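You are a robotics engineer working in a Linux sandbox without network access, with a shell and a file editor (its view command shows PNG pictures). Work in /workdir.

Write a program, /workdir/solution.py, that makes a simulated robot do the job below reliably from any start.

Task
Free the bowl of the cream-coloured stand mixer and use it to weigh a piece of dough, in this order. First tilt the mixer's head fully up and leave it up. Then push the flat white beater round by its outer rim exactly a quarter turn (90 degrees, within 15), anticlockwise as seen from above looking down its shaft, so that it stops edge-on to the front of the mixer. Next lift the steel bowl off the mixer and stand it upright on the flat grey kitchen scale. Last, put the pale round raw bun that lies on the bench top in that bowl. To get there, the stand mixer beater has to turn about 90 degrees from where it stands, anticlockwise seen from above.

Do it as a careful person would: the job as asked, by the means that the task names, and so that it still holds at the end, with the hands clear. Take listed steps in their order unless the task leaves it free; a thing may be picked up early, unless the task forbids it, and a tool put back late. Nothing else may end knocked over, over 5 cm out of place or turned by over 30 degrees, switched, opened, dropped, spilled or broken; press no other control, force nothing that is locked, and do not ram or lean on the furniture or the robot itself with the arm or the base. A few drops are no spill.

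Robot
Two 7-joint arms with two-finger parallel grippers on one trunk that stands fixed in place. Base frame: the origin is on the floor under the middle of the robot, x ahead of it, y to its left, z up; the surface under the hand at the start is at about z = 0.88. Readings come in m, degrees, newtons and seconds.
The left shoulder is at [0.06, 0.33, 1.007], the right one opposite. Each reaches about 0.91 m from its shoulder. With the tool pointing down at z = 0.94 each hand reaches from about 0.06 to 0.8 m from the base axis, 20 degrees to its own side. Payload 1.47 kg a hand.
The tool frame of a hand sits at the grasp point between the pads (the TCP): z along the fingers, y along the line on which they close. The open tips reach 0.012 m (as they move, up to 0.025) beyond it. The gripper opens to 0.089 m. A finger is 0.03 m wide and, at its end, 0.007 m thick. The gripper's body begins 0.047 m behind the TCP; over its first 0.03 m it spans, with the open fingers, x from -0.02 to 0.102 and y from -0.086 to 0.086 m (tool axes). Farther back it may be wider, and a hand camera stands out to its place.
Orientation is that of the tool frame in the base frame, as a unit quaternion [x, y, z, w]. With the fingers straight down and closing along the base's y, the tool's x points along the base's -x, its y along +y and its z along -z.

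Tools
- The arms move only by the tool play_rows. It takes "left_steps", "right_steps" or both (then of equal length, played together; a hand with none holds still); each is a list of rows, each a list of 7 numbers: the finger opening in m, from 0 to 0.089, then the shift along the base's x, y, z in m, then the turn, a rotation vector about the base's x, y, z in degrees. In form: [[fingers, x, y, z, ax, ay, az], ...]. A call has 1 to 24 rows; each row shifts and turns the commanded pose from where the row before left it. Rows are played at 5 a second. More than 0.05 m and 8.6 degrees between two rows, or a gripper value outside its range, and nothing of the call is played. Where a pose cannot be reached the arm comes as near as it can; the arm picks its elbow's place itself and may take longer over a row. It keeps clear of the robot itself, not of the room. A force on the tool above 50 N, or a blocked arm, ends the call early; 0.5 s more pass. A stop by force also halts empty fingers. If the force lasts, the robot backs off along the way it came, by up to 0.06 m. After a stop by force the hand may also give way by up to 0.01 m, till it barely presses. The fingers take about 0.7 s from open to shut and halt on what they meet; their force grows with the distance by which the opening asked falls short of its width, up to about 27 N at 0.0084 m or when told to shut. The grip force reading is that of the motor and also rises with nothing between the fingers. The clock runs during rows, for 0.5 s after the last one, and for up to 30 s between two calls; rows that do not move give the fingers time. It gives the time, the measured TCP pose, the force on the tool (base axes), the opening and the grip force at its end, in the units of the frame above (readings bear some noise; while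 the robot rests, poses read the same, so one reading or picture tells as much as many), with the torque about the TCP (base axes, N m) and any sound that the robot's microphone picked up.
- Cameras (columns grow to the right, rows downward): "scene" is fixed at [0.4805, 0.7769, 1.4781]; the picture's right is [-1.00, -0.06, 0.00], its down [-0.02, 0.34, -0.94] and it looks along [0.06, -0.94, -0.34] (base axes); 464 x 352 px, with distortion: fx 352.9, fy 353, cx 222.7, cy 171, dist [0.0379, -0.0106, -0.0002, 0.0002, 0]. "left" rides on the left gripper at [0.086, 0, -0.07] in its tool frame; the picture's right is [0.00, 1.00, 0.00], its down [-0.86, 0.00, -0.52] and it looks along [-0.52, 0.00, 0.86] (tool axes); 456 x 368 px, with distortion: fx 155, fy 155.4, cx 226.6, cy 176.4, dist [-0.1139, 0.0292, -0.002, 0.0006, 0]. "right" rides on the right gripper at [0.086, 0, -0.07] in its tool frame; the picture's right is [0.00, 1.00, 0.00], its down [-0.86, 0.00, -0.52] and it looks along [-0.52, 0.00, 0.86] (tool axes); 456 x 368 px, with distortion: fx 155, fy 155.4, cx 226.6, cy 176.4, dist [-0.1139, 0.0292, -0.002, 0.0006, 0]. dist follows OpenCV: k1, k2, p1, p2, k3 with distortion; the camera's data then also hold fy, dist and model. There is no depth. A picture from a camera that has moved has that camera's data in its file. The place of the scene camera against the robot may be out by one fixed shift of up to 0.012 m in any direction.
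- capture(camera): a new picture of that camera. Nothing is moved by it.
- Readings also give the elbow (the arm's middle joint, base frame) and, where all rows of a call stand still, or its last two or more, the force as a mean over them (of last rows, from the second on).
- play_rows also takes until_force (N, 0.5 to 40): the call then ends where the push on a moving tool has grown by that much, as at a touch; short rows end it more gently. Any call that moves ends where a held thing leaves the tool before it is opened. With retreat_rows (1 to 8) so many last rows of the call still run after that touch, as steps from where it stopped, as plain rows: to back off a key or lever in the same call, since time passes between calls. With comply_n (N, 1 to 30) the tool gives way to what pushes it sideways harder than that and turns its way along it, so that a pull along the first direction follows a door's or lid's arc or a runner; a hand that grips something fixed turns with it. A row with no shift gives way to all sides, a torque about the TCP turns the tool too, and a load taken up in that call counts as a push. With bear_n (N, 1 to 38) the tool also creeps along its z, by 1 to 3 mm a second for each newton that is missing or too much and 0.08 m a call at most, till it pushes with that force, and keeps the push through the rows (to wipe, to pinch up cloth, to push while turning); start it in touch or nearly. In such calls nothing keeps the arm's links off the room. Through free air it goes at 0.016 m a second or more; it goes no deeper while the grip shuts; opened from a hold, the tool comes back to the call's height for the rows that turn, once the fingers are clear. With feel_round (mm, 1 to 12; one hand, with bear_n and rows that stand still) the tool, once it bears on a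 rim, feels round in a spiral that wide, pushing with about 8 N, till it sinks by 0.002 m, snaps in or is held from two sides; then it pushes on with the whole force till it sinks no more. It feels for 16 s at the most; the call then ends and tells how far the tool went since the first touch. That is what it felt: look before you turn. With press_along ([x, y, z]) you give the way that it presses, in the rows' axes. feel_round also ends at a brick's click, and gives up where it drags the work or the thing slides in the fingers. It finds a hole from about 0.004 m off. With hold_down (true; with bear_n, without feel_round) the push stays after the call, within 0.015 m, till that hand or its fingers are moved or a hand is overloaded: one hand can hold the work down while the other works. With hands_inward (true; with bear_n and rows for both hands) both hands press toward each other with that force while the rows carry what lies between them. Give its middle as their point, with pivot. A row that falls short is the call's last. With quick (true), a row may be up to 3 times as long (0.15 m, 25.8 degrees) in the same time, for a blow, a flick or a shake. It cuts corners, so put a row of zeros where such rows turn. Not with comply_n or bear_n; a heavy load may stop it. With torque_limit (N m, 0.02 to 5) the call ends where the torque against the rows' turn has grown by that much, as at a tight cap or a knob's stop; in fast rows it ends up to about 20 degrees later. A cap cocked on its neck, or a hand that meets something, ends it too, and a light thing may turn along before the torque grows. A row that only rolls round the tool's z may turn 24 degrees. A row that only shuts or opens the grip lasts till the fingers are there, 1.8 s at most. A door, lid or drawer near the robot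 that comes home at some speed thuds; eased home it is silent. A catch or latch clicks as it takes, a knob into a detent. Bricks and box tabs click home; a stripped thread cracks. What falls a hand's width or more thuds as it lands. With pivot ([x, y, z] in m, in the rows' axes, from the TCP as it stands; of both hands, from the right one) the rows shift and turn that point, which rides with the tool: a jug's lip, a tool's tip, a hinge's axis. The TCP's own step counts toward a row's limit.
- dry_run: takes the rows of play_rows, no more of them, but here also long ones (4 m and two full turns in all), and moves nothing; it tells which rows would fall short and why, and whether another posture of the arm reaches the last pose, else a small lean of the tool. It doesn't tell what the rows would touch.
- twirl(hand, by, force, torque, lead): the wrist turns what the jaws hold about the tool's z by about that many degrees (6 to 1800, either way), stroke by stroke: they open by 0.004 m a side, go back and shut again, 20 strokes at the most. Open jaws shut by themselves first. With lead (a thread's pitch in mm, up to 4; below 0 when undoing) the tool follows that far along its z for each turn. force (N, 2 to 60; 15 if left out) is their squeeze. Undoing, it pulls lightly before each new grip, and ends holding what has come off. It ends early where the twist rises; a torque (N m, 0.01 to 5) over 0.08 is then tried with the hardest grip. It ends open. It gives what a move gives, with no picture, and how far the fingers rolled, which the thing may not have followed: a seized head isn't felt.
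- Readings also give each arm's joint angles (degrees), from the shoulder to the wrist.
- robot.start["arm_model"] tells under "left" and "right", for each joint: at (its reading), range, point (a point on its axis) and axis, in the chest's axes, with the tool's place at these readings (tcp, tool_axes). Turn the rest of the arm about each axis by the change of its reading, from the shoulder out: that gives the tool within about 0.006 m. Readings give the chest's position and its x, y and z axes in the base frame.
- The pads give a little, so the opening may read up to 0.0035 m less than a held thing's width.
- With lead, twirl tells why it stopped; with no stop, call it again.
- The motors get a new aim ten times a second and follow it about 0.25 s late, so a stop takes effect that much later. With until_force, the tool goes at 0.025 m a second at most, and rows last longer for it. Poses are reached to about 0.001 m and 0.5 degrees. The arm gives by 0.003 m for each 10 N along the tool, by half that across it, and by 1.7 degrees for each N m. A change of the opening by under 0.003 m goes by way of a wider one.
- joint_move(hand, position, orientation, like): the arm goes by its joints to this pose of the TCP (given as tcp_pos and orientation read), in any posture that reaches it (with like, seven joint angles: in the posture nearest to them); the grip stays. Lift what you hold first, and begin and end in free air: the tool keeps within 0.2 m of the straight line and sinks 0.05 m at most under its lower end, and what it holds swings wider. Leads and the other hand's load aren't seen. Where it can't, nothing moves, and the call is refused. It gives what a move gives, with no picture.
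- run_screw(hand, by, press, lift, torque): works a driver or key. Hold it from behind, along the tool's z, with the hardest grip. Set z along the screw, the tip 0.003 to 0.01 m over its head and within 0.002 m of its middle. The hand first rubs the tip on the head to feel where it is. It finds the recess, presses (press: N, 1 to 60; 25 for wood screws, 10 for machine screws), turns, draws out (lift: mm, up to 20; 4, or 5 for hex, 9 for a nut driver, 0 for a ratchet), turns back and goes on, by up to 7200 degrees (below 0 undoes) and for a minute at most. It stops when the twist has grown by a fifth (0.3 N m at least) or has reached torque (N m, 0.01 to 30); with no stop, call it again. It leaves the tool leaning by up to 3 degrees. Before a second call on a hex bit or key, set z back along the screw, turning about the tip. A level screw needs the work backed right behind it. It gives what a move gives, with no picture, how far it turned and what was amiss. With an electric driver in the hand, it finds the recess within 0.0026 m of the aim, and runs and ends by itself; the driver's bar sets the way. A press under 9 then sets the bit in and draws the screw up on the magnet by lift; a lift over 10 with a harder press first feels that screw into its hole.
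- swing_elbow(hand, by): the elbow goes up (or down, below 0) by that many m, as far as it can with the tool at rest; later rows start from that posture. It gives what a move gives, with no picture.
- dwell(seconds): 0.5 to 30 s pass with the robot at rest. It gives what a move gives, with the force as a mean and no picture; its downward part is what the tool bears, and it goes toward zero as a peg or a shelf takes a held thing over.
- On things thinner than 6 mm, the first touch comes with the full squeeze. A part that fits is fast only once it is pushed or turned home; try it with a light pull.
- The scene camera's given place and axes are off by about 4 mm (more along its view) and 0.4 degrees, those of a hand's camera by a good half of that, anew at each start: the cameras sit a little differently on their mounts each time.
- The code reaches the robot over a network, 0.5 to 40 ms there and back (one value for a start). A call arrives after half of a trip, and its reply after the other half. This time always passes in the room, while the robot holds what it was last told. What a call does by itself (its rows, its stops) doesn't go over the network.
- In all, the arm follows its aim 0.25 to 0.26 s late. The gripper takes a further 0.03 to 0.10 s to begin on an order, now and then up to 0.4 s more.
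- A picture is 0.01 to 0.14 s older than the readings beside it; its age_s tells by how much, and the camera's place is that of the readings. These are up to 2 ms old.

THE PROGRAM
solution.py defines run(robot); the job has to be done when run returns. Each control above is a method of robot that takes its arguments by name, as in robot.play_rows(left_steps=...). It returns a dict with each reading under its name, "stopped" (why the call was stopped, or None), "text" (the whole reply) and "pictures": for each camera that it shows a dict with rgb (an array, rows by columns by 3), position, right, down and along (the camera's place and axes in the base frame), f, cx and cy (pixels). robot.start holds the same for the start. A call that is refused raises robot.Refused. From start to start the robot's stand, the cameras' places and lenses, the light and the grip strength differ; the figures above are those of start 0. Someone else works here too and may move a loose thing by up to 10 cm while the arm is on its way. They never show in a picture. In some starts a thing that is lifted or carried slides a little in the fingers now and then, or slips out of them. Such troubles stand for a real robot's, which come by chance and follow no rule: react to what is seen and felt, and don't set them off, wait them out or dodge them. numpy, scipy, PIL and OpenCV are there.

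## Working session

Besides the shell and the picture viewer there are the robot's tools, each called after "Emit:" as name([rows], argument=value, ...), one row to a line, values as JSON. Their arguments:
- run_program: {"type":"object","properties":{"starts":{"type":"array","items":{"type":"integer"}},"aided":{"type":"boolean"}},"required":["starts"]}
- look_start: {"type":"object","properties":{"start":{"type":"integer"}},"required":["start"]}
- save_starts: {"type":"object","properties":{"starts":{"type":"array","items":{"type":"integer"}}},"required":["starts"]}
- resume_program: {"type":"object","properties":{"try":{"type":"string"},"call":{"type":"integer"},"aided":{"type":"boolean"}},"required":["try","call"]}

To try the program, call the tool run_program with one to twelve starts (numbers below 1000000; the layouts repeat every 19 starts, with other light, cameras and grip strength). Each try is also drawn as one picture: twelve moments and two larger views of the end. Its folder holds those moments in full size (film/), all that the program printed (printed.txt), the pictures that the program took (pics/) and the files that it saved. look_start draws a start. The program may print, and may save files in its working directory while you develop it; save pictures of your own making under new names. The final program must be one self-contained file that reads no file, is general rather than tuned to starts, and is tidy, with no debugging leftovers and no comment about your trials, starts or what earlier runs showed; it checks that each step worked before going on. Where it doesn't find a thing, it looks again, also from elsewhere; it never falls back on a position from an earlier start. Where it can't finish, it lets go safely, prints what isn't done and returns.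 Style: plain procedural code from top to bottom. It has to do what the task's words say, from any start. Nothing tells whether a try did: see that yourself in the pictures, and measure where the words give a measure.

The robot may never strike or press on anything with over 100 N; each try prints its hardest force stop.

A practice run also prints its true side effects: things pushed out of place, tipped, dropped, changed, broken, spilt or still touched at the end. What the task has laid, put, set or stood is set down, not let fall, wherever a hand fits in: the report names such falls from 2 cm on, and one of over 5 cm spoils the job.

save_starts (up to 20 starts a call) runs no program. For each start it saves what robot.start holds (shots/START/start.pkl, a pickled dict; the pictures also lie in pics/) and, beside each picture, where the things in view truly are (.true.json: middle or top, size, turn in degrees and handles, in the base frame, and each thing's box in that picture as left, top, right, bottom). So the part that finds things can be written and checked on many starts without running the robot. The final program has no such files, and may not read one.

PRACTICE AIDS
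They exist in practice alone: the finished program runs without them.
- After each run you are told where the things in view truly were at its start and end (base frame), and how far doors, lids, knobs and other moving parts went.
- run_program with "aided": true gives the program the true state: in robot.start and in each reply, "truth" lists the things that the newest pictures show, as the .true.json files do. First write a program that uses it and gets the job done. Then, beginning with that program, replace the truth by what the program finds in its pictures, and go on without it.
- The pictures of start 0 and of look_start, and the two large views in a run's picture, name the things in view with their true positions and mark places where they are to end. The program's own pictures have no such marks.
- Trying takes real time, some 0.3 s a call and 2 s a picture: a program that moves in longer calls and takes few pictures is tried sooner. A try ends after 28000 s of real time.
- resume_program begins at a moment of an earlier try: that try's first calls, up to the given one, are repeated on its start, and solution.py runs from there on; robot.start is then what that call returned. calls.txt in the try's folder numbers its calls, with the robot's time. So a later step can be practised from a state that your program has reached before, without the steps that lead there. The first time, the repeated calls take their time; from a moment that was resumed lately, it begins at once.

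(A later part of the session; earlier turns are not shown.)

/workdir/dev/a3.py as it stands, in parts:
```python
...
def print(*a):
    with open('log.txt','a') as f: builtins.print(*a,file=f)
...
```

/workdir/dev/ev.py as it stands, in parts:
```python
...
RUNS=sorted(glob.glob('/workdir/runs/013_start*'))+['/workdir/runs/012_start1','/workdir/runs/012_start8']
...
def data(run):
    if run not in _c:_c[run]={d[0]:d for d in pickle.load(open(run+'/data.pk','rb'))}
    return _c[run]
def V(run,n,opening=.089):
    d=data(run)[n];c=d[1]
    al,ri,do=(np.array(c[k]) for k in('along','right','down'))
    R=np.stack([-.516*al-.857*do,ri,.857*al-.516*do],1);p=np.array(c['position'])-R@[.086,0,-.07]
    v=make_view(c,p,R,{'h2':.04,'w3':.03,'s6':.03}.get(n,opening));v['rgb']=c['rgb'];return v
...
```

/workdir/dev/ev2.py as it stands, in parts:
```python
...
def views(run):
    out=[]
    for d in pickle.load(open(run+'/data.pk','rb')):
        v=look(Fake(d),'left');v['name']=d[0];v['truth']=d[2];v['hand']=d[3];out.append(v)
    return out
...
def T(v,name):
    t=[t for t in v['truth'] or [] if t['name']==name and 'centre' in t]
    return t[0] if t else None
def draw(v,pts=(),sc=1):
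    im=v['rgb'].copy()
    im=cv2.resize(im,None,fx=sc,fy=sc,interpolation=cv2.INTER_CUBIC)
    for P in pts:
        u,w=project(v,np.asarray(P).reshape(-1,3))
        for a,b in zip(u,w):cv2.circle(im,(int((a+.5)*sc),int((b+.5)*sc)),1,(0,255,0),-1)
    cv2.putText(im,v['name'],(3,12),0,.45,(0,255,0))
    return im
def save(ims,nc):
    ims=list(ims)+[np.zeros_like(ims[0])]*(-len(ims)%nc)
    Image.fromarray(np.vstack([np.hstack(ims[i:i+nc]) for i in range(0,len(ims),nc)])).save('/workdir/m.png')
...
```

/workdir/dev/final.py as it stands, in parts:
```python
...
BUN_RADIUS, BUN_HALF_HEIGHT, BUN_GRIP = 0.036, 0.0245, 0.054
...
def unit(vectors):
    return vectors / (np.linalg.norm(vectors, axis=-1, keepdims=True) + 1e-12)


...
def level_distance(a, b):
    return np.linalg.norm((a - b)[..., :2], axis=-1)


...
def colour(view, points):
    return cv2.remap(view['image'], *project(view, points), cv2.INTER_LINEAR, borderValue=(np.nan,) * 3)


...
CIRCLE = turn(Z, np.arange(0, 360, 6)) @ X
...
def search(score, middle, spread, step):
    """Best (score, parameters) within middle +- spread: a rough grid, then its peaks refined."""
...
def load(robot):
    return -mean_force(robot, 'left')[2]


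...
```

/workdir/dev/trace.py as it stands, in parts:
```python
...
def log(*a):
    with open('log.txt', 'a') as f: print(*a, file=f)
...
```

```bash
cd /workdir; grep -n "" runs/019_start11/log.txt | sed -n '/find_scale/,$p' | cut -c1-215 | head -135
```

```text
73:  find_scale move r t 97.3 [ 0.456 -0.24   1.144] F [0.3, -0.5, 0.4] op 0.0889 0.0 [68, -18, -44, 100, -13, 93, -156]  | 49.9 93.0 [[0.75, 0.172, 0.996], 0, -90.0] [0.45, -0.15, 0.904]
74:  look 09_find_scale
75:* find_scale fit_scale 1.5s (0.74, array([ 0.4375,  0.0609,  0.896 , -0.5   ]))
76:  find_bowl move l t 100.7 [0.627 0.215 1.201] F [-0.2, -0.2, 0.2] op 0.0404 0.0 [122, -21, -90, 82, -34, 76, -150]  | 49.9 93.0 [[0.75, 0.172, 0.996], 0, -90.0] [0.45, -0.15, 0.904]
77:  look 10_find_bowl
78:  find_bowl move l t 102.2 [0.667 0.288 1.162] F [0.1, -0.4, -0.1] op 0.0404 0.1 [121, -28, -94, 83, -39, 71, -155]  | 49.9 93.0 [[0.75, 0.172, 0.996], 0, -90.0] [0.45, -0.15, 0.904]
79:  look 11_find_bowl
80:* find_bowl fit_rim 1.3s (0.67, array([ 0.7506,  0.1886,  1.068 , -0.625 , -0.3125]))
81:  grasp_bowl move l t 105.0 [0.735 0.284 1.102] F [0.4, -1.2, -0.1] op 0.0404 0.0 [139, -39, -108, 74, -48, 70, -153]  | 49.9 93.0 [[0.75, 0.172, 0.996], 0, -90.0] [0.45, -0.15, 0.904]
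82:  grasp_bowl move l t 108.2 [0.751 0.284 1.043] F [0.8, 0.2, -0.1] op 0.0404 0.1 [140, -42, -112, 78, -51, 62, -150]  | 49.9 93.0 [[0.75, 0.172, 0.996], 0, -90.0] [0.45, -0.15, 0.904]
83:  grasp_bowl set_fingers l t 109.9 [0.751 0.284 1.042] F [-0.9, 1.1, 0.2] op 0.0069 19.8 [140, -42, -112, 78, -51, 62, -150]  | 49.9 93.0 [[0.756, 0.17, 0.996], 0, -87.0] [0.45, -0.15, 0.904]
84:* move_bowl grasp_bowl 0.0s True
85:  take_weight move l t 111.0 [0.752 0.285 1.047] F [0.8, 0.4, -5.2] op 0.0073 19.8 [141, -42, -112, 78, -51, 63, -150]  | 49.9 93.0 [[0.755, 0.172, 0.996], 2, -88.0] [0.45, -0.15, 0.904]
86:* take_weight mean_force 0.0s [ 0.8 -0.9 -5. ]
87:  take_weight move l t 113.2 [0.752 0.285 1.055] F [0.0, 1.3, -5.1] op 0.0086 20.2 [141, -42, -111, 76, -51, 64, -151]  | 49.9 93.0 [[0.751, 0.175, 0.997], 5, -89.0] [0.45, -0.15, 0.904]
88:* take_weight mean_force 0.0s [-0.5  0.8 -6.1]
89:  take_weight move l t 115.3 [0.752 0.285 1.063] F [0.0, -0.2, -5.8] op 0.0094 20.2 [141, -42, -111, 75, -50, 65, -152]  | 49.9 93.0 [[0.749, 0.176, 1.001], 7, -90.0] [0.45, -0.15, 0.904]
90:* carry_bowl take_weight 0.0s True
91:  carry_bowl move l t 117.9 [0.71  0.284 1.065] F [0.7, 1.5, -0.8] op 0.0163 0.4 [129, -36, -104, 88, -48, 61, -149] STOP stopped in row 5 (left hand): the force on the tool changed by as much | 49.9 93.0 [[0.705
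92:* set_bowl_down mean_force 0.0s [-0.2 -0.6 -0.6]
93:* set_bowl_down mean_force 0.0s [-0.5 -0.5 -0.5]
94:  set_bowl_down set_fingers l t 121.4 [0.709 0.285 1.063] F [-1.0, -0.6, -0.8] op 0.0396 0.2 [129, -36, -104, 88, -47, 61, -149]  | 49.9 93.0 [[0.711, 0.185, 0.996], 0, -89.0] [0.45, -0.15, 0.904]
95:  set_bowl_down move l t 122.9 [0.689 0.284 1.133] F [0.9, -0.7, 0.7] op 0.0396 0.1 [127, -32, -99, 82, -43, 70, -152]  | 49.9 93.0 [[0.711, 0.185, 0.996], 0, -89.0] [0.45, -0.15, 0.904]
96:  find_scale move r t 124.0 [ 0.413 -0.178  1.145] F [-0.9, -0.4, 0.3] op 0.0889 0.1 [69, -21, -35, 104, -12, 94, -145]  | 49.9 93.0 [[0.711, 0.185, 0.996], 0, -89.0] [0.45, -0.15, 0.904]
97:  look 12_find_scale
98:* find_scale fit_scale 0.3s (0.67, array([ 0.4378,  0.0606,  0.896 , -0.25  ]))
99:  find_bowl move l t 126.1 [0.588 0.214 1.221] F [0.0, -0.1, 0.0] op 0.0396 0.1 [106, -21, -73, 86, -33, 78, -149]  | 49.9 93.0 [[0.711, 0.185, 0.996], 0, -89.0] [0.45, -0.15, 0.904]
100:  look 13_find_bowl
101:  find_bowl move l t 127.5 [0.627 0.284 1.182] F [-0.3, -0.7, -0.5] op 0.0396 0.1 [106, -25, -80, 89, -36, 72, -154]  | 49.9 93.0 [[0.711, 0.185, 0.996], 0, -89.0] [0.45, -0.15, 0.904]
102:  look 14_find_bowl
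103:* find_bowl fit_rim 0.9s (0.74, array([0.7088, 0.2012, 1.0698, 0.625 , 0.625 ]))
104:  grasp_bowl move l t 129.7 [0.693 0.297 1.105] F [-0.2, 0.5, -0.3] op 0.0396 0.0 [124, -33, -100, 87, -43, 65, -153]  | 49.9 93.0 [[0.711, 0.185, 0.996], 0, -89.0] [0.45, -0.15, 0.904]
105:  grasp_bowl move l t 132.9 [0.708 0.298 1.046] F [-1.3, 0.0, -0.4] op 0.0396 0.1 [127, -37, -104, 91, -49, 59, -150]  | 49.9 93.0 [[0.711, 0.185, 0.996], 0, -89.0] [0.45, -0.15, 0.904]
106:  grasp_bowl set_fingers l t 134.6 [0.708 0.298 1.046] F [-1.4, 1.7, 0.2] op 0.0069 19.7 [127, -37, -104, 91, -48, 59, -150]  | 49.9 93.0 [[0.711, 0.184, 0.996], 0, -89.0] [0.45, -0.15, 0.904]
107:* move_bowl grasp_bowl 0.0s True
108:  take_weight move l t 135.8 [0.709 0.299 1.051] F [0.0, -0.3, -5.6] op 0.0073 20.1 [128, -36, -104, 90, -49, 60, -150]  | 49.9 93.0 [[0.712, 0.186, 0.996], 2, -89.0] [0.45, -0.15, 0.904]
109:* take_weight mean_force 0.0s [ 0.2  0.1 -5.5]
110:  take_weight move l t 137.9 [0.709 0.298 1.06 ] F [-0.5, -0.7, -5.5] op 0.0092 19.7 [127, -36, -103, 89, -48, 60, -150]  | 49.9 93.0 [[0.707, 0.188, 0.997], 6, -91.0] [0.45, -0.15, 0.904]
111:* carry_bowl take_weight 0.0s True
112:  carry_bowl move l t 142.3 [0.62 0.3  1.06] F [0.1, 0.0, -6.5] op 0.0101 20.0 [96, -28, -79, 111, -41, 54, -149]  | 49.8 93.0 [[0.616, 0.191, 0.994], 8, -92.0] [0.45, -0.15, 0.904]
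113:* carry_bowl mean_force 0.0s [ 0.7  0.5 -5.4]
114:  carry_bowl move l t 145.7 [0.578 0.301 1.061] F [0.4, 0.7, -5.4] op 0.0101 20.1 [82, -32, -65, 119, -44, 56, -146]  | 49.8 93.0 [[0.574, 0.193, 0.995], 8, -92.0] [0.45, -0.15, 0.904]
115:* carry_bowl mean_force 0.0s [ 0.5 -0.6 -5.7]
116:  carry_bowl move l t 148.4 [0.577 0.301 1.037] F [0.3, 0.0, -6.0] op 0.0101 20.0 [82, -32, -67, 122, -45, 52, -145]  | 49.8 93.0 [[0.574, 0.193, 0.971], 8, -92.0] [0.45, -0.15, 0.904]
117:* carry_bowl mean_force 0.0s [-0.9  0.2 -6.2]
118:  carry_bowl move l t 152.2 [0.546 0.264 1.04 ] F [0.0, 0.9, -3.7] op 0.0101 19.5 [79, -33, -59, 127, -46, 54, -139] STOP stopped in row 6 (left hand): the force on the tool changed by as much | 49.8 93.0 [[0.54
119:  take_weight move l t 153.4 [0.547 0.264 1.044] F [-0.1, -0.7, -5.3] op 0.0101 20.1 [79, -33, -59, 126, -45, 54, -140]  | 49.8 93.0 [[0.544, 0.156, 0.978], 8, -92.0] [0.45, -0.15, 0.904]
120:* take_weight mean_force 0.0s [ 0.1  0.1 -6.1]
121:  take_weight move l t 155.5 [0.547 0.264 1.052] F [0.0, 0.3, -5.4] op 0.0101 19.8 [79, -33, -58, 125, -45, 56, -140]  | 49.8 93.0 [[0.543, 0.156, 0.986], 8, -92.0] [0.45, -0.15, 0.904]
122:* carry_bowl take_weight 0.0s True
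123:  find_scale move r t 156.4 [ 0.414 -0.18   1.147] F [-0.7, 0.7, -0.4] op 0.0889 0.2 [69, -21, -35, 104, -12, 94, -145]  | 49.8 93.0 [[0.543, 0.156, 0.986], 8, -92.0] [0.45, -0.15, 0.904]
124:  look 15_find_scale
125:* find_scale fit_scale 0.3s (0.68, array([0.4378, 0.0612, 0.896 , 0.    ]))
126:  carry_bowl move l t 158.4 [0.53  0.245 1.052] F [0.1, -0.6, -5.3] op 0.0101 20.4 [77, -34, -54, 127, -45, 56, -137]  | 49.8 93.0 [[0.527, 0.137, 0.985], 8, -92.0] [0.45, -0.15, 0.904]
127:* carry_bowl mean_force 0.0s [ 1.  -0.5 -6. ]
128:  find_scale move r t 160.4 [ 0.414 -0.179  1.145] F [-0.1, -0.3, -0.2] op 0.0889 0.0 [69, -21, -35, 104, -12, 94, -145]  | 49.8 93.0 [[0.527, 0.137, 0.985], 8, -92.0] [0.45, -0.15, 0.904]
129:  look 16_find_scale
130:* find_scale fit_scale 0.2s (0.62, array([ 0.4375,  0.06  ,  0.896 , -0.5   ]))
131:  carry_bowl move l t 162.3 [0.514 0.226 1.052] F [0.2, 0.7, -6.7] op 0.0101 20.1 [77, -34, -50, 129, -45, 57, -134]  | 49.8 93.0 [[0.511, 0.118, 0.986], 8, -92.0] [0.45, -0.15, 0.904]
132:* carry_bowl mean_force 0.0s [ 0.2  0.5 -5.3]
133:  find_scale move r t 164.2 [ 0.413 -0.18   1.147] F [-0.1, -0.3, 0.5] op 0.0889 0.1 [69, -21, -35, 104, -12, 94, -145]  | 49.8 93.0 [[0.511, 0.118, 0.986], 8, -92.0] [0.45, -0.15, 0.904]
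134:  look 17_find_scale
135:* find_scale fit_scale 0.4s (0.57, array([ 0.4381,  0.06  ,  0.896 , -0.75  ]))
136:  carry_bowl move l t 166.3 [0.499 0.206 1.051] F [0.1, -0.2, -6.3] op 0.0101 20.1 [76, -34, -47, 130, -44, 58, -131]  | 49.8 93.0 [[0.496, 0.098, 0.985], 8, -92.0] [0.45, -0.15, 0.904]
137:* carry_bowl mean_force 0.0s [ 0.5  0.3 -6. ]
138:* set_bowl_down mean_force 0.0s [-0.4 -0.6 -6.8]
139:  set_bowl_down move l t 170.2 [0.499 0.207 1.04 ] F [-0.1, 0.0, -3.9] op 0.0093 20.3 [76, -34, -48, 132, -45, 56, -130] STOP stopped in row 6 (left hand): the force on the tool changed by as much | 49.8 93.0 [[
140:* set_bowl_down mean_force 0.0s [-0.1  1.2 -4. ]
141:  set_bowl_down move l t 172.1 [0.499 0.207 1.039] F [-0.1, 0.2, -3.7] op 0.0093 19.6 [76, -34, -48, 132, -45, 56, -130]  | 49.8 93.0 [[0.496, 0.098, 0.975], 7, -91.0] [0.45, -0.15, 0.904]
142:* set_bowl_down mean_force 0.0s [-0.1 -0.1 -4. ]
143:  set_bowl_down move l t 174.0 [0.499 0.206 1.038] F [-0.6, -0.5, -2.9] op 0.009 19.9 [76, -34, -48, 132, -45, 56, -130]  | 49.8 93.0 [[0.497, 0.097, 0.975], 6, -91.0] [0.45, -0.15, 0.904]
144:* set_bowl_down mean_force 0.0s [-0.8  0.9 -3.9]
145:  set_bowl_down move l t 175.9 [0.499 0.207 1.037] F [0.3, 1.1, -2.7] op 0.009 19.8 [76, -34, -48, 132, -45, 56, -130]  | 49.8 93.0 [[0.497, 0.097, 0.975], 6, -91.0] [0.45, -0.15, 0.904]
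146:* set_bowl_down mean_force 0.0s [ 0.4  1.  -4.3]
147:  set_bowl_down move l t 177.9 [0.499 0.207 1.036] F [-0.1, 1.1, -3.5] op 0.009 19.4 [76, -34, -48, 132, -45, 55, -130]  | 49.8 93.0 [[0.498, 0.096, 0.975], 5, -91.0] [0.45, -0.15, 0.904]
148:* set_bowl_down mean_force 0.0s [-0.2  0.4 -4.6]
149:  set_bowl_down move l t 179.8 [0.498 0.207 1.033] F [0.0, 0.8, -3.0] op 0.0082 19.8 [76, -34, -48, 133, -45, 55, -130]  | 49.8 93.0 [[0.499, 0.095, 0.974], 4, -90.0] [0.45, -0.15, 0.904]
150:* set_bowl_down mean_force 0.0s [-0.3  0.8 -3.5]
151:  set_bowl_down move l t 181.8 [0.498 0.207 1.032] F [-0.3, 0.0, -3.7] op 0.0081 20.0 [76, -34, -48, 133, -45, 55, -130]  | 49.8 93.0 [[0.499, 0.095, 0.974], 3, -90.0] [0.45, -0.15, 0.904]
152:* set_bowl_down mean_force 0.0s [-0.5  0.9 -3.7]
153:  set_bowl_down move l t 183.7 [0.499 0.207 1.03 ] F [0.2, -1.0, -5.3] op 0.0077 19.7 [76, -34, -48, 133, -46, 54, -130]  | 49.8 93.0 [[0.5, 0.094, 0.974], 2, -89.0] [0.45, -0.15, 0.904]
154:* set_bowl_down mean_force 0.0s [-0.1 -0.2 -4.6]
155:  set_bowl_down move l t 185.6 [0.499 0.207 1.029] F [0.6, 0.0, -3.3] op 0.0077 20.2 [76, -33, -48, 133, -46, 54, -130]  | 49.8 93.0 [[0.5, 0.094, 0.974], 2, -89.0] [0.45, -0.15, 0.904]
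156:* set_bowl_down mean_force 0.0s [-1.2  0.  -4.1]
157:  set_bowl_down move l t 187.5 [0.499 0.207 1.028] F [-0.9, -0.1, -3.4] op 0.0074 19.6 [76, -33, -48, 134, -46, 54, -130]  | 49.8 93.0 [[0.501, 0.094, 0.974], 2, -89.0] [0.45, -0.15, 0.904]
158:* set_bowl_down mean_force 0.0s [-0.9  0.4 -2.9]
159:  set_bowl_down move l t 189.5 [0.499 0.207 1.025] F [-0.6, 0.8, -3.6] op 0.007 19.7 [76, -33, -49, 134, -46, 54, -130]  | 49.8 93.0 [[0.502, 0.093, 0.973], 1, -88.0] [0.45, -0.15, 0.904]
160:* set_bowl_down mean_force 0.0s [-0.7  0.5 -4. ]
161:  set_bowl_down move l t 191.4 [0.499 0.207 1.024] F [0.9, 0.7, -3.5] op 0.007 19.9 [76, -33, -49, 134, -46, 54, -130]  | 49.8 93.0 [[0.502, 0.093, 0.973], 0, -88.0] [0.45, -0.15, 0.904]
162:* set_bowl_down mean_force 0.0s [-0.6  1.2 -3.3]
163:  set_bowl_down move l t 193.3 [0.499 0.207 1.024] F [-0.8, 1.4, -0.1] op 0.007 19.9 [76, -33, -49, 134, -46, 53, -130]  | 49.8 93.0 [[0.502, 0.093, 0.973], 0, -88.0] [0.45, -0.15, 0.904]
164:* set_bowl_down mean_force 0.0s [-0.3  0.6 -0.8]
165:  set_bowl_down move l t 195.3 [0.499 0.207 1.024] F [-0.8, 1.6, 2.9] op 0.007 20.4 [76, -33, -49, 134, -46, 53, -130]  | 49.8 93.0 [[0.502, 0.093, 0.973], 0, -88.0] [0.45, -0.15, 0.904]
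166:* set_bowl_down mean_force 0.0s [-1.5 -0.1  2.8]
167:  set_bowl_down set_fingers l t 198.8 [0.498 0.208 1.024] F [0.7, -0.1, -0.1] op 0.0398 0.0 [75, -34, -49, 134, -46, 53, -130]  | 49.8 93.0 [[0.503, 0.093, 0.973], 0, -88.0] [0.45, -0.15, 0.904]
168:  set_bowl_down move l t 200.3 [0.479 0.207 1.091] F [0.2, -0.5, 0.1] op 0.0398 0.0 [74, -37, -40, 128, -42, 65, -132]  | 49.8 93.0 [[0.503, 0.093, 0.973], 0, -88.0] [0.45, -0.15, 0.904]
169:  find_scale move r t 201.2 [ 0.414 -0.18   1.146] F [1.2, 0.2, -0.3] op 0.0889 0.0 [69, -21, -35, 104, -12, 94, -145]  | 49.8 93.0 [[0.503, 0.093, 0.973], 0, -88.0] [0.45, -0.15, 0.904]
170:  look 18_find_scale
171:* find_scale fit_scale 0.4s (0.64, array([ 0.4378,  0.0603,  0.896 , -0.75  ]))
172:  find_bowl move l t 203.2 [0.406 0.136 1.178] F [0.3, 0.0, -0.2] op 0.0398 0.1 [77, -35, -25, 116, -34, 81, -125]  | 49.8 93.0 [[0.503, 0.093, 0.973], 0, -88.0] [0.45, -0.15, 0.904]
173:  look 19_find_bowl
174:  find_bowl move l t 204.5 [0.416 0.207 1.139] F [-0.5, 0.0, -0.2] op 0.0398 0.0 [73, -46, -29, 127, -40, 78, -129]  | 49.8 93.0 [[0.503, 0.093, 0.973], 0, -88.0] [0.45, -0.15, 0.904]
175:  look 20_find_bowl
176:* find_bowl fit_rim 1.2s (0.63, array([0.502 , 0.1105, 1.0446, 0.3125, 0.625 ]))
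177:  grasp_bowl move l t 207.0 [0.487 0.207 1.081] F [0.6, -0.4, -0.5] op 0.0398 0.0 [76, -37, -43, 128, -43, 64, -131]  | 49.8 93.0 [[0.503, 0.093, 0.973], 0, -88.0] [0.45, -0.15, 0.904]
178:  grasp_bowl move l t 210.3 [0.502 0.206 1.02 ] F [0.1, 0.4, -0.3] op 0.0398 0.1 [77, -32, -50, 134, -46, 53, -130]  | 49.8 93.0 [[0.503, 0.093, 0.973], 0, -88.0] [0.45, -0.15, 0.904]
179:  grasp_bowl set_fingers l t 212.0 [0.502 0.206 1.02 ] F [-1.9, 1.6, 0.4] op 0.0066 19.8 [77, -32, -50, 134, -46, 53, -130]  | 49.8 93.0 [[0.506, 0.092, 0.973], 0, -86.0] [0.45, -0.15, 0.904]
180:* move_bowl grasp_bowl 0.0s True
181:  take_weight move l t 213.1 [0.502 0.207 1.024] F [0.3, -0.5, -4.8] op 0.0066 19.8 [77, -32, -49, 133, -46, 54, -130]  | 49.8 93.0 [[0.506, 0.094, 0.974], 2, -86.0] [0.45, -0.15, 0.904]
182:* take_weight mean_force 0.0s [-0.5 -0.6 -4.5]
183:  take_weight move l t 215.2 [0.502 0.207 1.032] F [-0.1, -0.3, -5.5] op 0.0083 19.8 [76, -33, -49, 132, -46, 55, -130]  | 49.8 93.0 [[0.502, 0.096, 0.975], 5, -88.0] [0.45, -0.15, 0.904]
184:* take_weight mean_force 0.0s [ 0.6  0.1 -4.3]
185:  take_weight move l t 217.5 [0.503 0.207 1.038] F [-0.4, -0.3, -6.1] op 0.0087 19.8 [77, -34, -49, 132, -45, 56, -130]  | 49.8 93.0 [[0.501, 0.097, 0.978], 6, -89.0] [0.45, -0.15, 0.904]
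186:* take_weight mean_force 0.0s [ 0.2  0.1 -6.3]
187:  take_weight move l t 219.6 [0.503 0.207 1.046] F [-0.3, -0.6, -6.5] op 0.0087 20.2 [77, -34, -48, 130, -45, 57, -131]  | 49.8 93.0 [[0.501, 0.098, 0.986], 6, -89.0] [0.45, -0.15, 0.904]
188:* carry_bowl take_weight 0.0s True
189:  find_scale move r t 220.6 [ 0.414 -0.18   1.146] F [-1.5, -0.2, -0.6] op 0.0889 0.1 [69, -21, -35, 104, -12, 94, -145]  | 49.8 93.0 [[0.501, 0.098, 0.986], 6, -89.0] [0.45, -0.15, 0.904]
190:  look 21_find_scale
191:* find_scale fit_scale 0.4s (0.6, array([0.4381, 0.0609, 0.896 , 0.    ]))
192:  carry_bowl move l t 224.5 [0.457 0.157 1.046] F [0.9, 0.1, -4.6] op 0.0087 19.5 [78, -34, -40, 134, -43, 60, -123]  | 49.8 93.0 [[0.455, 0.047, 0.986], 6, -89.0] [0.45, -0.15, 0.904]
193:* carry_bowl mean_force 0.0s [ 1.  -0.8 -6.3]
194:  find_scale move r t 226.4 [ 0.414 -0.18   1.146] F [-0.7, -0.5, -0.1] op 0.0889 0.0 [69, -21, -35, 104, -12, 94, -145]  | 49.8 93.0 [[0.454, 0.048, 0.986], 6, -89.0] [0.45, -0.15, 0.904]
195:  look 22_find_scale
196:* find_scale fit_scale 0.4s (0.69, array([0.4372, 0.0606, 0.896 , 0.    ]))
197:* set_bowl_down mean_force 0.0s [ 0.2  0.  -5.9]
198:  set_bowl_down move l t 229.6 [0.456 0.158 1.034] F [-0.2, 0.8, -4.8] op 0.0087 20.1 [77, -34, -40, 136, -44, 58, -122] STOP stopped in row 7 (left hand): the force on the tool changed by as much | 49.8 93.0 [[
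199:* set_bowl_down mean_force 0.0s [-0.7  0.9 -4.3]
200:  set_bowl_down move l t 231.6 [0.456 0.157 1.033] F [0.4, -0.2, -4.0] op 0.0087 19.6 [77, -34, -40, 136, -44, 57, -122]  | 49.8 93.0 [[0.455, 0.046, 0.975], 5, -89.0] [0.45, -0.15, 0.904]
201:* set_bowl_down mean_force 0.0s [ 0.   0.  -4.7]
202:  set_bowl_down move l t 233.5 [0.456 0.158 1.032] F [-0.4, 1.3, -4.4] op 0.0082 19.6 [77, -34, -40, 136, -44, 57, -122]  | 49.8 93.0 [[0.455, 0.046, 0.975], 5, -89.0] [0.45, -0.15, 0.904]
203:* set_bowl_down mean_force 0.0s [ 0.   1.  -3.5]
204:  set_bowl_down move l t 235.4 [0.456 0.158 1.029] F [-0.2, -0.5, -3.8] op 0.0081 19.7 [77, -34, -41, 136, -44, 57, -122]  | 49.8 93.0 [[0.457, 0.046, 0.974], 3, -88.0] [0.45, -0.15, 0.904]
205:* set_bowl_down mean_force 0.0s [-0.1 -0.2 -4.4]
206:  set_bowl_down move l t 237.4 [0.456 0.158 1.028] F [-0.9, 0.1, -4.1] op 0.0081 19.5 [77, -34, -41, 136, -44, 57, -122]  | 49.8 93.0 [[0.457, 0.046, 0.974], 3, -88.0] [0.45, -0.15, 0.904]
207:* set_bowl_down mean_force 0.0s [ 0.  -0.3 -4.5]
```

```bash
cd /workdir; grep -n "" runs/019_start11/log.txt | sed -n '/find_bun/,$p' | cut -c1-200 | head -42; cd dev; python - <<'EOF'
from ev2 import *
vs=views('/workdir/runs/019_start11')
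print([v['name'] for v in vs][-14:])
EOF
```

```text
231:  find_bun move r t 262.4 [ 0.436 -0.241  1.158] F [0.1, 0.1, 0.2] op 0.0889 0.1 [66, -22, -40, 101, -14, 96, -153]  | 49.8 93.0 [[0.459, 0.044, 0.973], 0, -86.0] [0.45, -0.15, 0.904]
232:  look 26_find_bun
233:* find_bun fit_bun 0.1s (0.97, array([ 0.4465, -0.1502,  0.9025]))
234:* bun_approach in_reach 0.0s True
235:  pick_bun move r t 270.4 [ 0.446 -0.15   1.107] F [-0.9, -0.7, 0.6] op 0.0889 0.1 [34, -10, -8, 104, -2, 86, 101]  | 49.8 93.0 [[0.459, 0.044, 0.973], 0, -86.0] [0.45, -0.15, 0.904]
236:  reach_round_bun move r t 276.1 [ 0.446 -0.15   0.983] F [0.5, 0.6, 0.3] op 0.0889 0.0 [33, -9, -7, 124, -1, 65, 101]  | 49.8 93.0 [[0.459, 0.044, 0.973], 0, -86.0] [0.45, -0.15, 0.904]
237:  look 27_reach_round_bun
238:* reach_round_bun fit_bun 0.0s (0.59, array([ 0.4485, -0.1492,  0.9025]))
239:* pick_bun reach_round_bun 0.1s moved
240:  pick_bun move r t 277.9 [ 0.446 -0.151  1.105] F [-0.6, -1.7, -0.3] op 0.0889 0.1 [36, -10, -10, 105, -2, 85, 102]  | 49.8 93.0 [[0.459, 0.044, 0.973], 0, -86.0] [0.45, -0.15, 0.904]
241:  find_bun move r t 285.6 [ 0.437 -0.24   1.159] F [0.2, 0.1, 0.2] op 0.0889 0.0 [63, -21, -38, 101, -13, 95, -154]  | 49.8 93.0 [[0.459, 0.044, 0.973], 0, -86.0] [0.45, -0.15, 0.904]
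242:  look 28_find_bun
243:* find_bun fit_bun 0.1s (0.97, array([ 0.4465, -0.15  ,  0.9025]))
244:* bun_approach in_reach 0.0s True
245:  pick_bun move r t 293.6 [ 0.447 -0.151  1.105] F [0.1, -0.4, 0.2] op 0.0889 0.0 [34, -10, -8, 105, -2, 85, 101]  | 49.8 93.0 [[0.459, 0.044, 0.973], 0, -86.0] [0.45, -0.15, 0.904]
246:  reach_round_bun move r t 299.2 [ 0.447 -0.15   0.982] F [0.9, 0.6, -0.2] op 0.0889 0.0 [33, -9, -8, 124, -1, 64, 100]  | 49.8 93.0 [[0.459, 0.044, 0.973], 0, -86.0] [0.45, -0.15, 0.904]
247:  look 29_reach_round_bun
248:* reach_round_bun fit_bun 0.0s (0.58, array([ 0.4485, -0.1492,  0.9025]))
249:* pick_bun reach_round_bun 0.0s moved
250:  pick_bun move r t 300.9 [ 0.447 -0.15   1.106] F [-0.8, 0.2, -0.2] op 0.0889 0.0 [32, -10, -6, 104, -1, 85, 101]  | 49.8 93.0 [[0.459, 0.044, 0.973], 0, -86.0] [0.45, -0.15, 0.904]
251:  find_bun move r t 308.6 [ 0.437 -0.24   1.157] F [0.2, 0.0, 0.3] op 0.0889 0.1 [63, -21, -38, 101, -12, 95, -154]  | 49.8 93.0 [[0.459, 0.044, 0.973], 0, -86.0] [0.45, -0.15, 0.904]
252:  look 30_find_bun
253:* find_bun fit_bun 0.1s (0.97, array([ 0.4468, -0.15  ,  0.9025]))
254:* bun_approach in_reach 0.0s True
255:  pick_bun move r t 316.5 [ 0.446 -0.15   1.106] F [0.1, -0.3, 0.3] op 0.0889 0.1 [34, -10, -8, 105, -2, 85, 101]  | 49.8 93.0 [[0.459, 0.044, 0.973], 0, -86.0] [0.45, -0.15, 0.904]
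256:  reach_round_bun move r t 322.2 [ 0.447 -0.15   0.982] F [0.0, 0.0, 1.3] op 0.0889 0.1 [33, -9, -7, 124, -1, 65, 101]  | 49.8 93.0 [[0.459, 0.044, 0.973], 0, -86.0] [0.45, -0.15, 0.904]
257:  look 31_reach_round_bun
258:* reach_round_bun fit_bun 0.0s (0.59, array([ 0.4483, -0.149 ,  0.9025]))
259:* pick_bun reach_round_bun 0.1s moved
260:  pick_bun move r t 324.0 [ 0.447 -0.15   1.106] F [0.5, -0.9, -0.5] op 0.0889 0.1 [32, -10, -6, 105, -1, 85, 101]  | 49.8 93.0 [[0.459, 0.044, 0.973], 0, -86.0] [0.45, -0.15, 0.904]
261:  find_bun move r t 331.6 [ 0.438 -0.24   1.158] F [0.6, 1.2, -0.2] op 0.0889 0.1 [62, -21, -38, 101, -12, 95, -155]  | 49.8 93.0 [[0.459, 0.044, 0.973], 0, -86.0] [0.45, -0.15, 0.904]
262:  look 32_find_bun
263:* find_bun fit_bun 0.1s (0.97, array([ 0.4465, -0.1502,  0.9025]))
264:* bun_approach in_reach 0.0s True
265:  pick_bun move r t 339.6 [ 0.447 -0.15   1.106] F [-0.1, -0.7, 0.9] op 0.0889 0.1 [31, -10, -6, 104, -1, 85, 101]  | 49.8 93.0 [[0.459, 0.044, 0.973], 0, -86.0] [0.45, -0.15, 0.904]
266:  reach_round_bun move r t 345.2 [ 0.446 -0.15   0.982] F [-0.1, -1.1, -0.1] op 0.0889 0.1 [35, -9, -9, 124, -2, 65, 102]  | 49.8 93.0 [[0.459, 0.044, 0.973], 0, -86.0] [0.45, -0.15, 0.904]
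267:  look 33_reach_round_bun
268:* reach_round_bun fit_bun 0.0s (0.59, array([ 0.4483, -0.1495,  0.9025]))
269:* pick_bun reach_round_bun 0.1s moved
270:  pick_bun move r t 347.0 [ 0.447 -0.15   1.107] F [-0.9, -0.1, 0.3] op 0.0889 0.1 [34, -10, -8, 104, -2, 85, 101]  | 49.8 93.0 [[0.459, 0.044, 0.973], 0, -86.0] [0.45, -0.15, 0.904]
271:  find_bun move r t 354.6 [ 0.437 -0.24   1.158] F [-1.5, 0.3, -0.1] op 0.0889 0.2 [61, -20, -36, 101, -12, 95, -155]  | 49.8 93.0 [[0.459, 0.044, 0.973], 0, -86.0] [0.45, -0.15, 0.904]
272:  look 34_find_bun
['22_find_scale', '23_find_scale', '24_find_bowl', '25_find_bowl', '26_find_bun', '27_reach_round_bun', '28_find_bun', '29_reach_round_bun', '30_find_bun', '31_reach_round_bun', '32_find_bun', '33_reach_round_bun', '34_find_bun', '35_reach_round_bun']
```

```bash
cd /workdir/dev; grep -h "fit_bun\|holds_bun \|look_into_bowl fit" ../runs/019_start[12]/log.txt | grep '^\*' | cut -c1-120; python - <<'EOF'
from ev2 import *
ims=[]
vs=views('/workdir/runs/019_start11'); ims+=[draw(vs[i]) for i in (26,27)]
for r in ('019_start1','019_start2'):
    vs=views('/workdir/runs/'+r); ims+=[draw(v) for v in vs if 'reach_round' in v['name'] or 'look_into' in v['name']]
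ims+=[draw(v) for v in vs if 'holds' in v['name']][-2:]
save(ims,4)
EOF
```

```text
* find_bun fit_bun 0.1s (0.97, array([ 0.4967, -0.2045,  0.9034]))
* reach_round_bun fit_bun 0.0s (0.97, array([ 0.5012, -0.203 ,  0.9034]))
* reach_round_bun fit_bun 0.0s (0.97, array([ 0.5015, -0.2032,  0.9034]))
* pick_bun holds_bun 0.0s True
* pick_bun holds_bun 0.0s True
* look_into_bowl fit_rim 0.1s (0.54, array([0.5118, 0.0051, 1.0468, 0.    , 0.    ]))
* look_into_bowl fit_bun 0.0s (0.18, array([ 0.5098, -0.0021,  0.9263]))
* move_bun holds_bun 0.0s True
* look_into_bowl fit_rim 0.1s (0.61, array([0.5152, 0.0036, 1.0468, 0.    , 0.    ]))
* look_into_bowl fit_bun 0.0s (0.6, array([0.513 , 0.0008, 0.9263]))
* find_bun fit_bun 0.1s (0.98, array([ 0.4493, -0.1505,  0.9036]))
* reach_round_bun fit_bun 0.0s (0.96, array([ 0.4485, -0.1492,  0.9036]))
* reach_round_bun fit_bun 0.0s (0.95, array([ 0.4483, -0.1502,  0.9036]))
* pick_bun holds_bun 0.0s True
* pick_bun holds_bun 0.0s True
* look_into_bowl fit_rim 0.1s (0.48, array([0.4689, 0.0638, 1.0452, 0.    , 0.    ]))
* look_into_bowl fit_bun 0.0s (0.41, array([0.4627, 0.0546, 0.9247]))
* move_bun holds_bun 0.0s True
* look_into_bowl fit_rim 0.1s (0.69, array([0.4667, 0.0667, 1.0452, 0.    , 0.    ]))
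* look_into_bowl fit_bun 0.0s (0.45, array([0.4637, 0.0692, 0.9247]))
```

View /workdir/m.png

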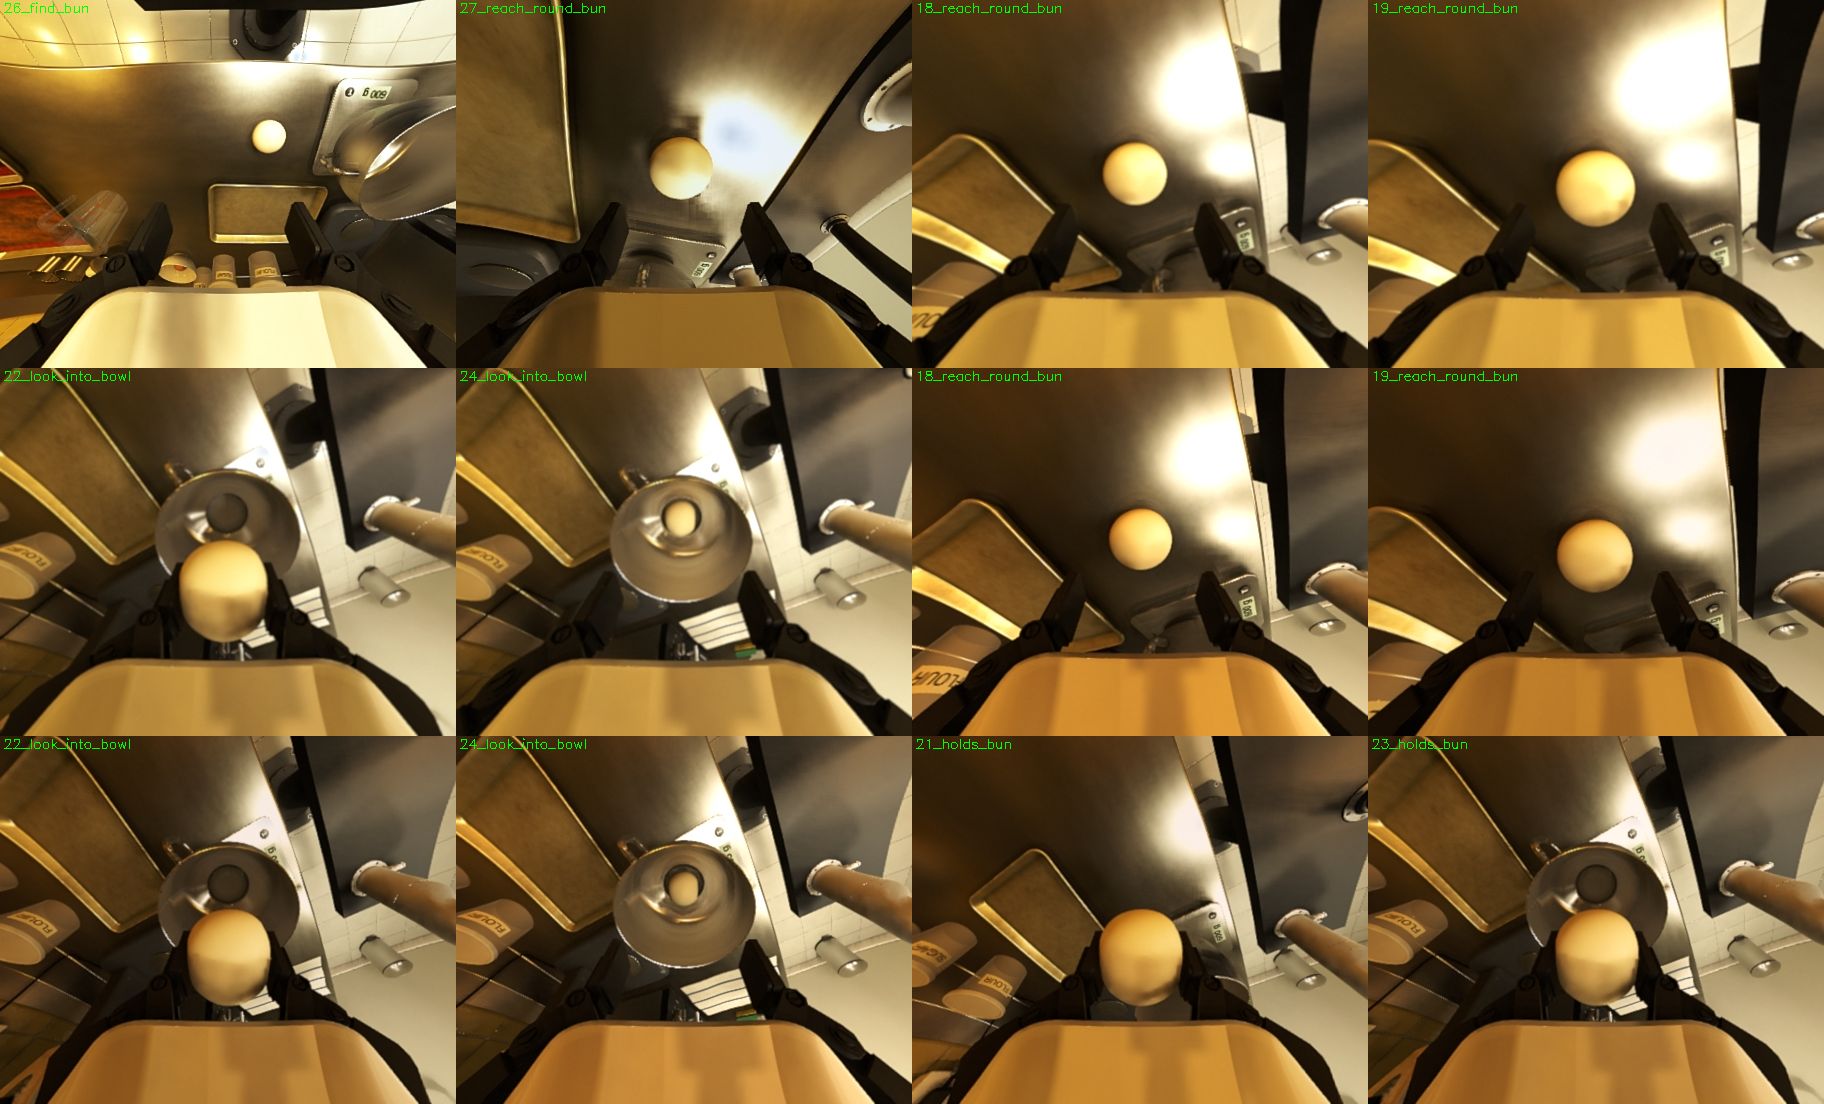

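```bash
cd /workdir/dev; cat ev.py | head -40; python - <<'EOF'
import ev
print(ev.RUNS[0], len(ev.RUNS))
import pickle
d=pickle.load(open(ev.RUNS[0]+'/data.pk','rb'))
print(type(d), [k if isinstance(k,str) else k[0] for k in d])
EOF
```

```text
import pickle,glob,time,sys
import vis
from vis import *
from PIL import Image
np.set_printoptions(precision=4,suppress=True,linewidth=160)
RUNS=sorted(glob.glob('/workdir/runs/013_start*'))+['/workdir/runs/012_start1','/workdir/runs/012_start8']
_c={}
def data(run):
    if run not in _c:_c[run]={d[0]:d for d in pickle.load(open(run+'/data.pk','rb'))}
    return _c[run]
def V(run,n,opening=.089):
    d=data(run)[n];c=d[1]
    al,ri,do=(np.array(c[k]) for k in('along','right','down'))
    R=np.stack([-.516*al-.857*do,ri,.857*al-.516*do],1);p=np.array(c['position'])-R@[.086,0,-.07]
    v=make_view(c,p,R,{'h2':.04,'w3':.03,'s6':.03}.get(n,opening));v['rgb']=c['rgb'];return v
def off(run):
    return np.array([[0,0,0],[.05,0,0],[0,.05,0]][int(run.split('start')[1])%19%3])
def T(run,n,name):
    t=[t for t in data(run)[n][2] if t['name']==name and 'centre' in t]
    return t[0] if t else None
def draw(v,pts=(),sc=1):
    im=v['rgb'].copy();im[np.isnan(v['image'][...,0]),2]=120
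    im=cv2.resize(im,None,fx=sc,fy=sc,interpolation=cv2.INTER_CUBIC)
    for P in pts:
        u,w=project(v,np.asarray(P).reshape(-1,3))
        for a,b in zip(u,w):cv2.circle(im,(int((a+.5)*sc),int((b+.5)*sc)),1,(0,255,0),-1)
    return im
def save(ims,nc):
    ims=list(ims)+[np.zeros_like(ims[0])]*(-len(ims)%nc)
    Image.fromarray(np.vstack([np.hstack(ims[i:i+nc]) for i in range(0,len(ims),nc)])).save('/workdir/m.png')
/workdir/runs/013_start0 14
<class 'list'> ['start_left', 'start_right', 'start_scene', 'm0', 'm1', 'h0', 'h1', 'h2', 'b0', 'b1', 'b2', 'b4', 'b5', 'w0', 'w1', 'w2', 's0', 's1', 'w3', 'w4', 's3', 's4', 'w5', 's5', 's6', 's7', 'u0', 'u1', 'u2', 'u3', 'u4', 'u5', 'u6']
```

```bash
cd /workdir/dev; cat > e_bun.py <<'EOF'
from ev2 import *
import ev
def make(kind):
    def sc(view, middles, rough):
        squash = np.array([1, 1, BUN_HALF_HEIGHT / BUN_RADIUS])
        sight = (middles - view['position']) / squash
        first = unit(np.cross(sight, view['down']))[:, None]
        second = np.cross(unit(sight)[:, None], first)
        widening = 1 / np.sqrt(1 - np.minimum(BUN_RADIUS ** 2 / (sight ** 2).sum(-1), 0.5))[:, None, None]
        outline = (CIRCLE[::2, :1] * first + CIRCLE[::2, 1:2] * second) * squash * BUN_RADIUS * widening
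        margin = 0.3 if rough else 0.1
        core, inner, outer = (colour(view, middles[:, None] + k * outline) for k in (0.4, 1 - margin, 1 + margin))
        bright=np.minimum(core.mean(-1), inner.mean(-1)) - outer.mean(-1)
        if kind==1:
            bright=np.where(outer[...,0]>np.log(220),np.maximum(bright,(inner-outer)@(1,0,-1)),bright)
        if kind==2:
            warm=np.minimum(core@(1,0,-1),inner@(1,0,-1))-outer@(1,0,-1)
            bright=np.where(core[...,0]>np.log(170),np.maximum(bright,warm),bright)
        return np.nan_to_num(np.tanh(2 * bright)).mean(-1)
    return sc
items=[]
for r in ev.RUNS:
    for n in ev.data(r):
        if n[0] in 'su' and n[1]!='t':
            t=ev.T(r,n,'raw bun')
            if t: 
                v=ev.V(r,n);v['name']=r[-7:]+n;items.append((v,np.array(t['centre'])))
for r in sorted(glob.glob('/workdir/runs/01[89]_*')):
    for v in views(r):
        t=T(v,'raw bun')
        if t and any(k in v['name'] for k in('find_bun','reach_round','pick_bun','look_into')):
            v['name']=r[-7:]+v['name'];items.append((v,np.array(t['centre'])))
import collections
res=collections.defaultdict(list)
for v,c in items:
    if c[2]>.94: continue
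    inb=c[2]>.915
    line=[]
    for kind in (0,1,2):
        sc=make(kind)
        s,p=search(lambda g,r:sc(v,g,r),c,(.008,.008,0),(.008,)*3)
        def false(g,r): return np.where(level_distance(g,c)<.05,-1,sc(v,g,r))
        f,q=search(false,c,(.16,.2,0),(.008,)*3) if not inb else (0,0)
        line+=[s,f,1000*level_distance(p,c)]
    res[(v['name'][7:].lstrip('0123456789_') if '_' in v['name'][7:] else v['name'][-2:],inb)].append(line)
for k,l in res.items():
    l=np.array(l);print(k,len(l),' | '.join(f'true {l[:,i].min():.2f} med {np.median(l[:,i]):.2f} false {l[:,i+1].max():.2f} err {l[:,i+2].max():.0f}' for i in (0,3,6)))
EOF
python e_bun.py
```

```text
('s0', np.False_) 14 true 0.96 med 0.99 false 0.43 err 5 | true 0.96 med 0.99 false 0.46 err 5 | true 0.96 med 0.99 false 0.46 err 5
('s1', np.False_) 14 true 0.97 med 0.98 false 0.38 err 6 | true 0.97 med 0.98 false 0.40 err 6 | true 0.97 med 0.98 false 0.38 err 6
('s3', np.False_) 14 true 0.97 med 0.98 false 0.41 err 6 | true 0.97 med 0.98 false 0.41 err 6 | true 0.97 med 0.98 false 0.43 err 6
('s4', np.False_) 14 true 0.97 med 0.98 false 0.34 err 6 | true 0.97 med 0.98 false 0.39 err 6 | true 0.97 med 0.98 false 0.36 err 6
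('s5', np.False_) 13 true 0.97 med 0.98 false 0.35 err 6 | true 0.97 med 0.98 false 0.37 err 6 | true 0.97 med 0.98 false 0.36 err 6
('s6', np.False_) 13 true 0.10 med 0.33 false 0.38 err 19 | true 0.15 med 0.33 false 0.38 err 22 | true 0.12 med 0.33 false 0.47 err 19
('s7', np.False_) 13 true 0.93 med 0.98 false 0.54 err 5 | true 0.93 med 0.98 false 0.54 err 5 | true 0.93 med 0.98 false 0.54 err 5
('u0', np.False_) 13 true 0.96 med 0.97 false 0.39 err 5 | true 0.96 med 0.97 false 0.39 err 5 | true 0.96 med 0.97 false 0.39 err 5
('u1', np.False_) 13 true 0.99 med 0.99 false 0.48 err 4 | true 0.99 med 0.99 false 0.48 err 4 | true 0.99 med 0.99 false 0.48 err 4
('u2', np.False_) 13 true 0.71 med 0.73 false 0.34 err 6 | true 0.71 med 0.73 false 0.34 err 6 | true 0.71 med 0.73 false 0.34 err 6
('u3', np.True_) 13 true 0.61 med 0.71 false 0.00 err 7 | true 0.61 med 0.71 false 0.00 err 7 | true 0.61 med 0.71 false 0.00 err 7
('u5', np.True_) 13 true 0.31 med 0.37 false 0.00 err 18 | true 0.31 med 0.37 false 0.00 err 18 | true 0.38 med 0.41 false 0.00 err 16
('u6', np.True_) 13 true 0.39 med 0.57 false 0.00 err 6 | true 0.39 med 0.57 false 0.00 err 6 | true 0.52 med 0.64 false 0.00 err 7
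('find_bun', np.False_) 9 true 0.97 med 0.97 false 0.35 err 6 | true 0.97 med 0.97 false 0.40 err 6 | true 0.97 med 0.97 false 0.40 err 6
('pick_bun', np.False_) 4 true 0.83 med 0.88 false 0.50 err 3 | true 0.83 med 0.88 false 0.54 err 3 | true 0.83 med 0.88 false 0.53 err 3
('look_into_bowl', np.True_) 3 true 0.43 med 0.55 false 0.00 err 7 | true 0.43 med 0.55 false 0.00 err 7 | true 0.62 med 0.65 false 0.00 err 4
('reach_round_bun', np.False_) 9 true 0.57 med 0.57 false 0.50 err 4 | true 0.79 med 0.80 false 0.55 err 4 | true 0.78 med 0.78 false 0.53 err 4
```

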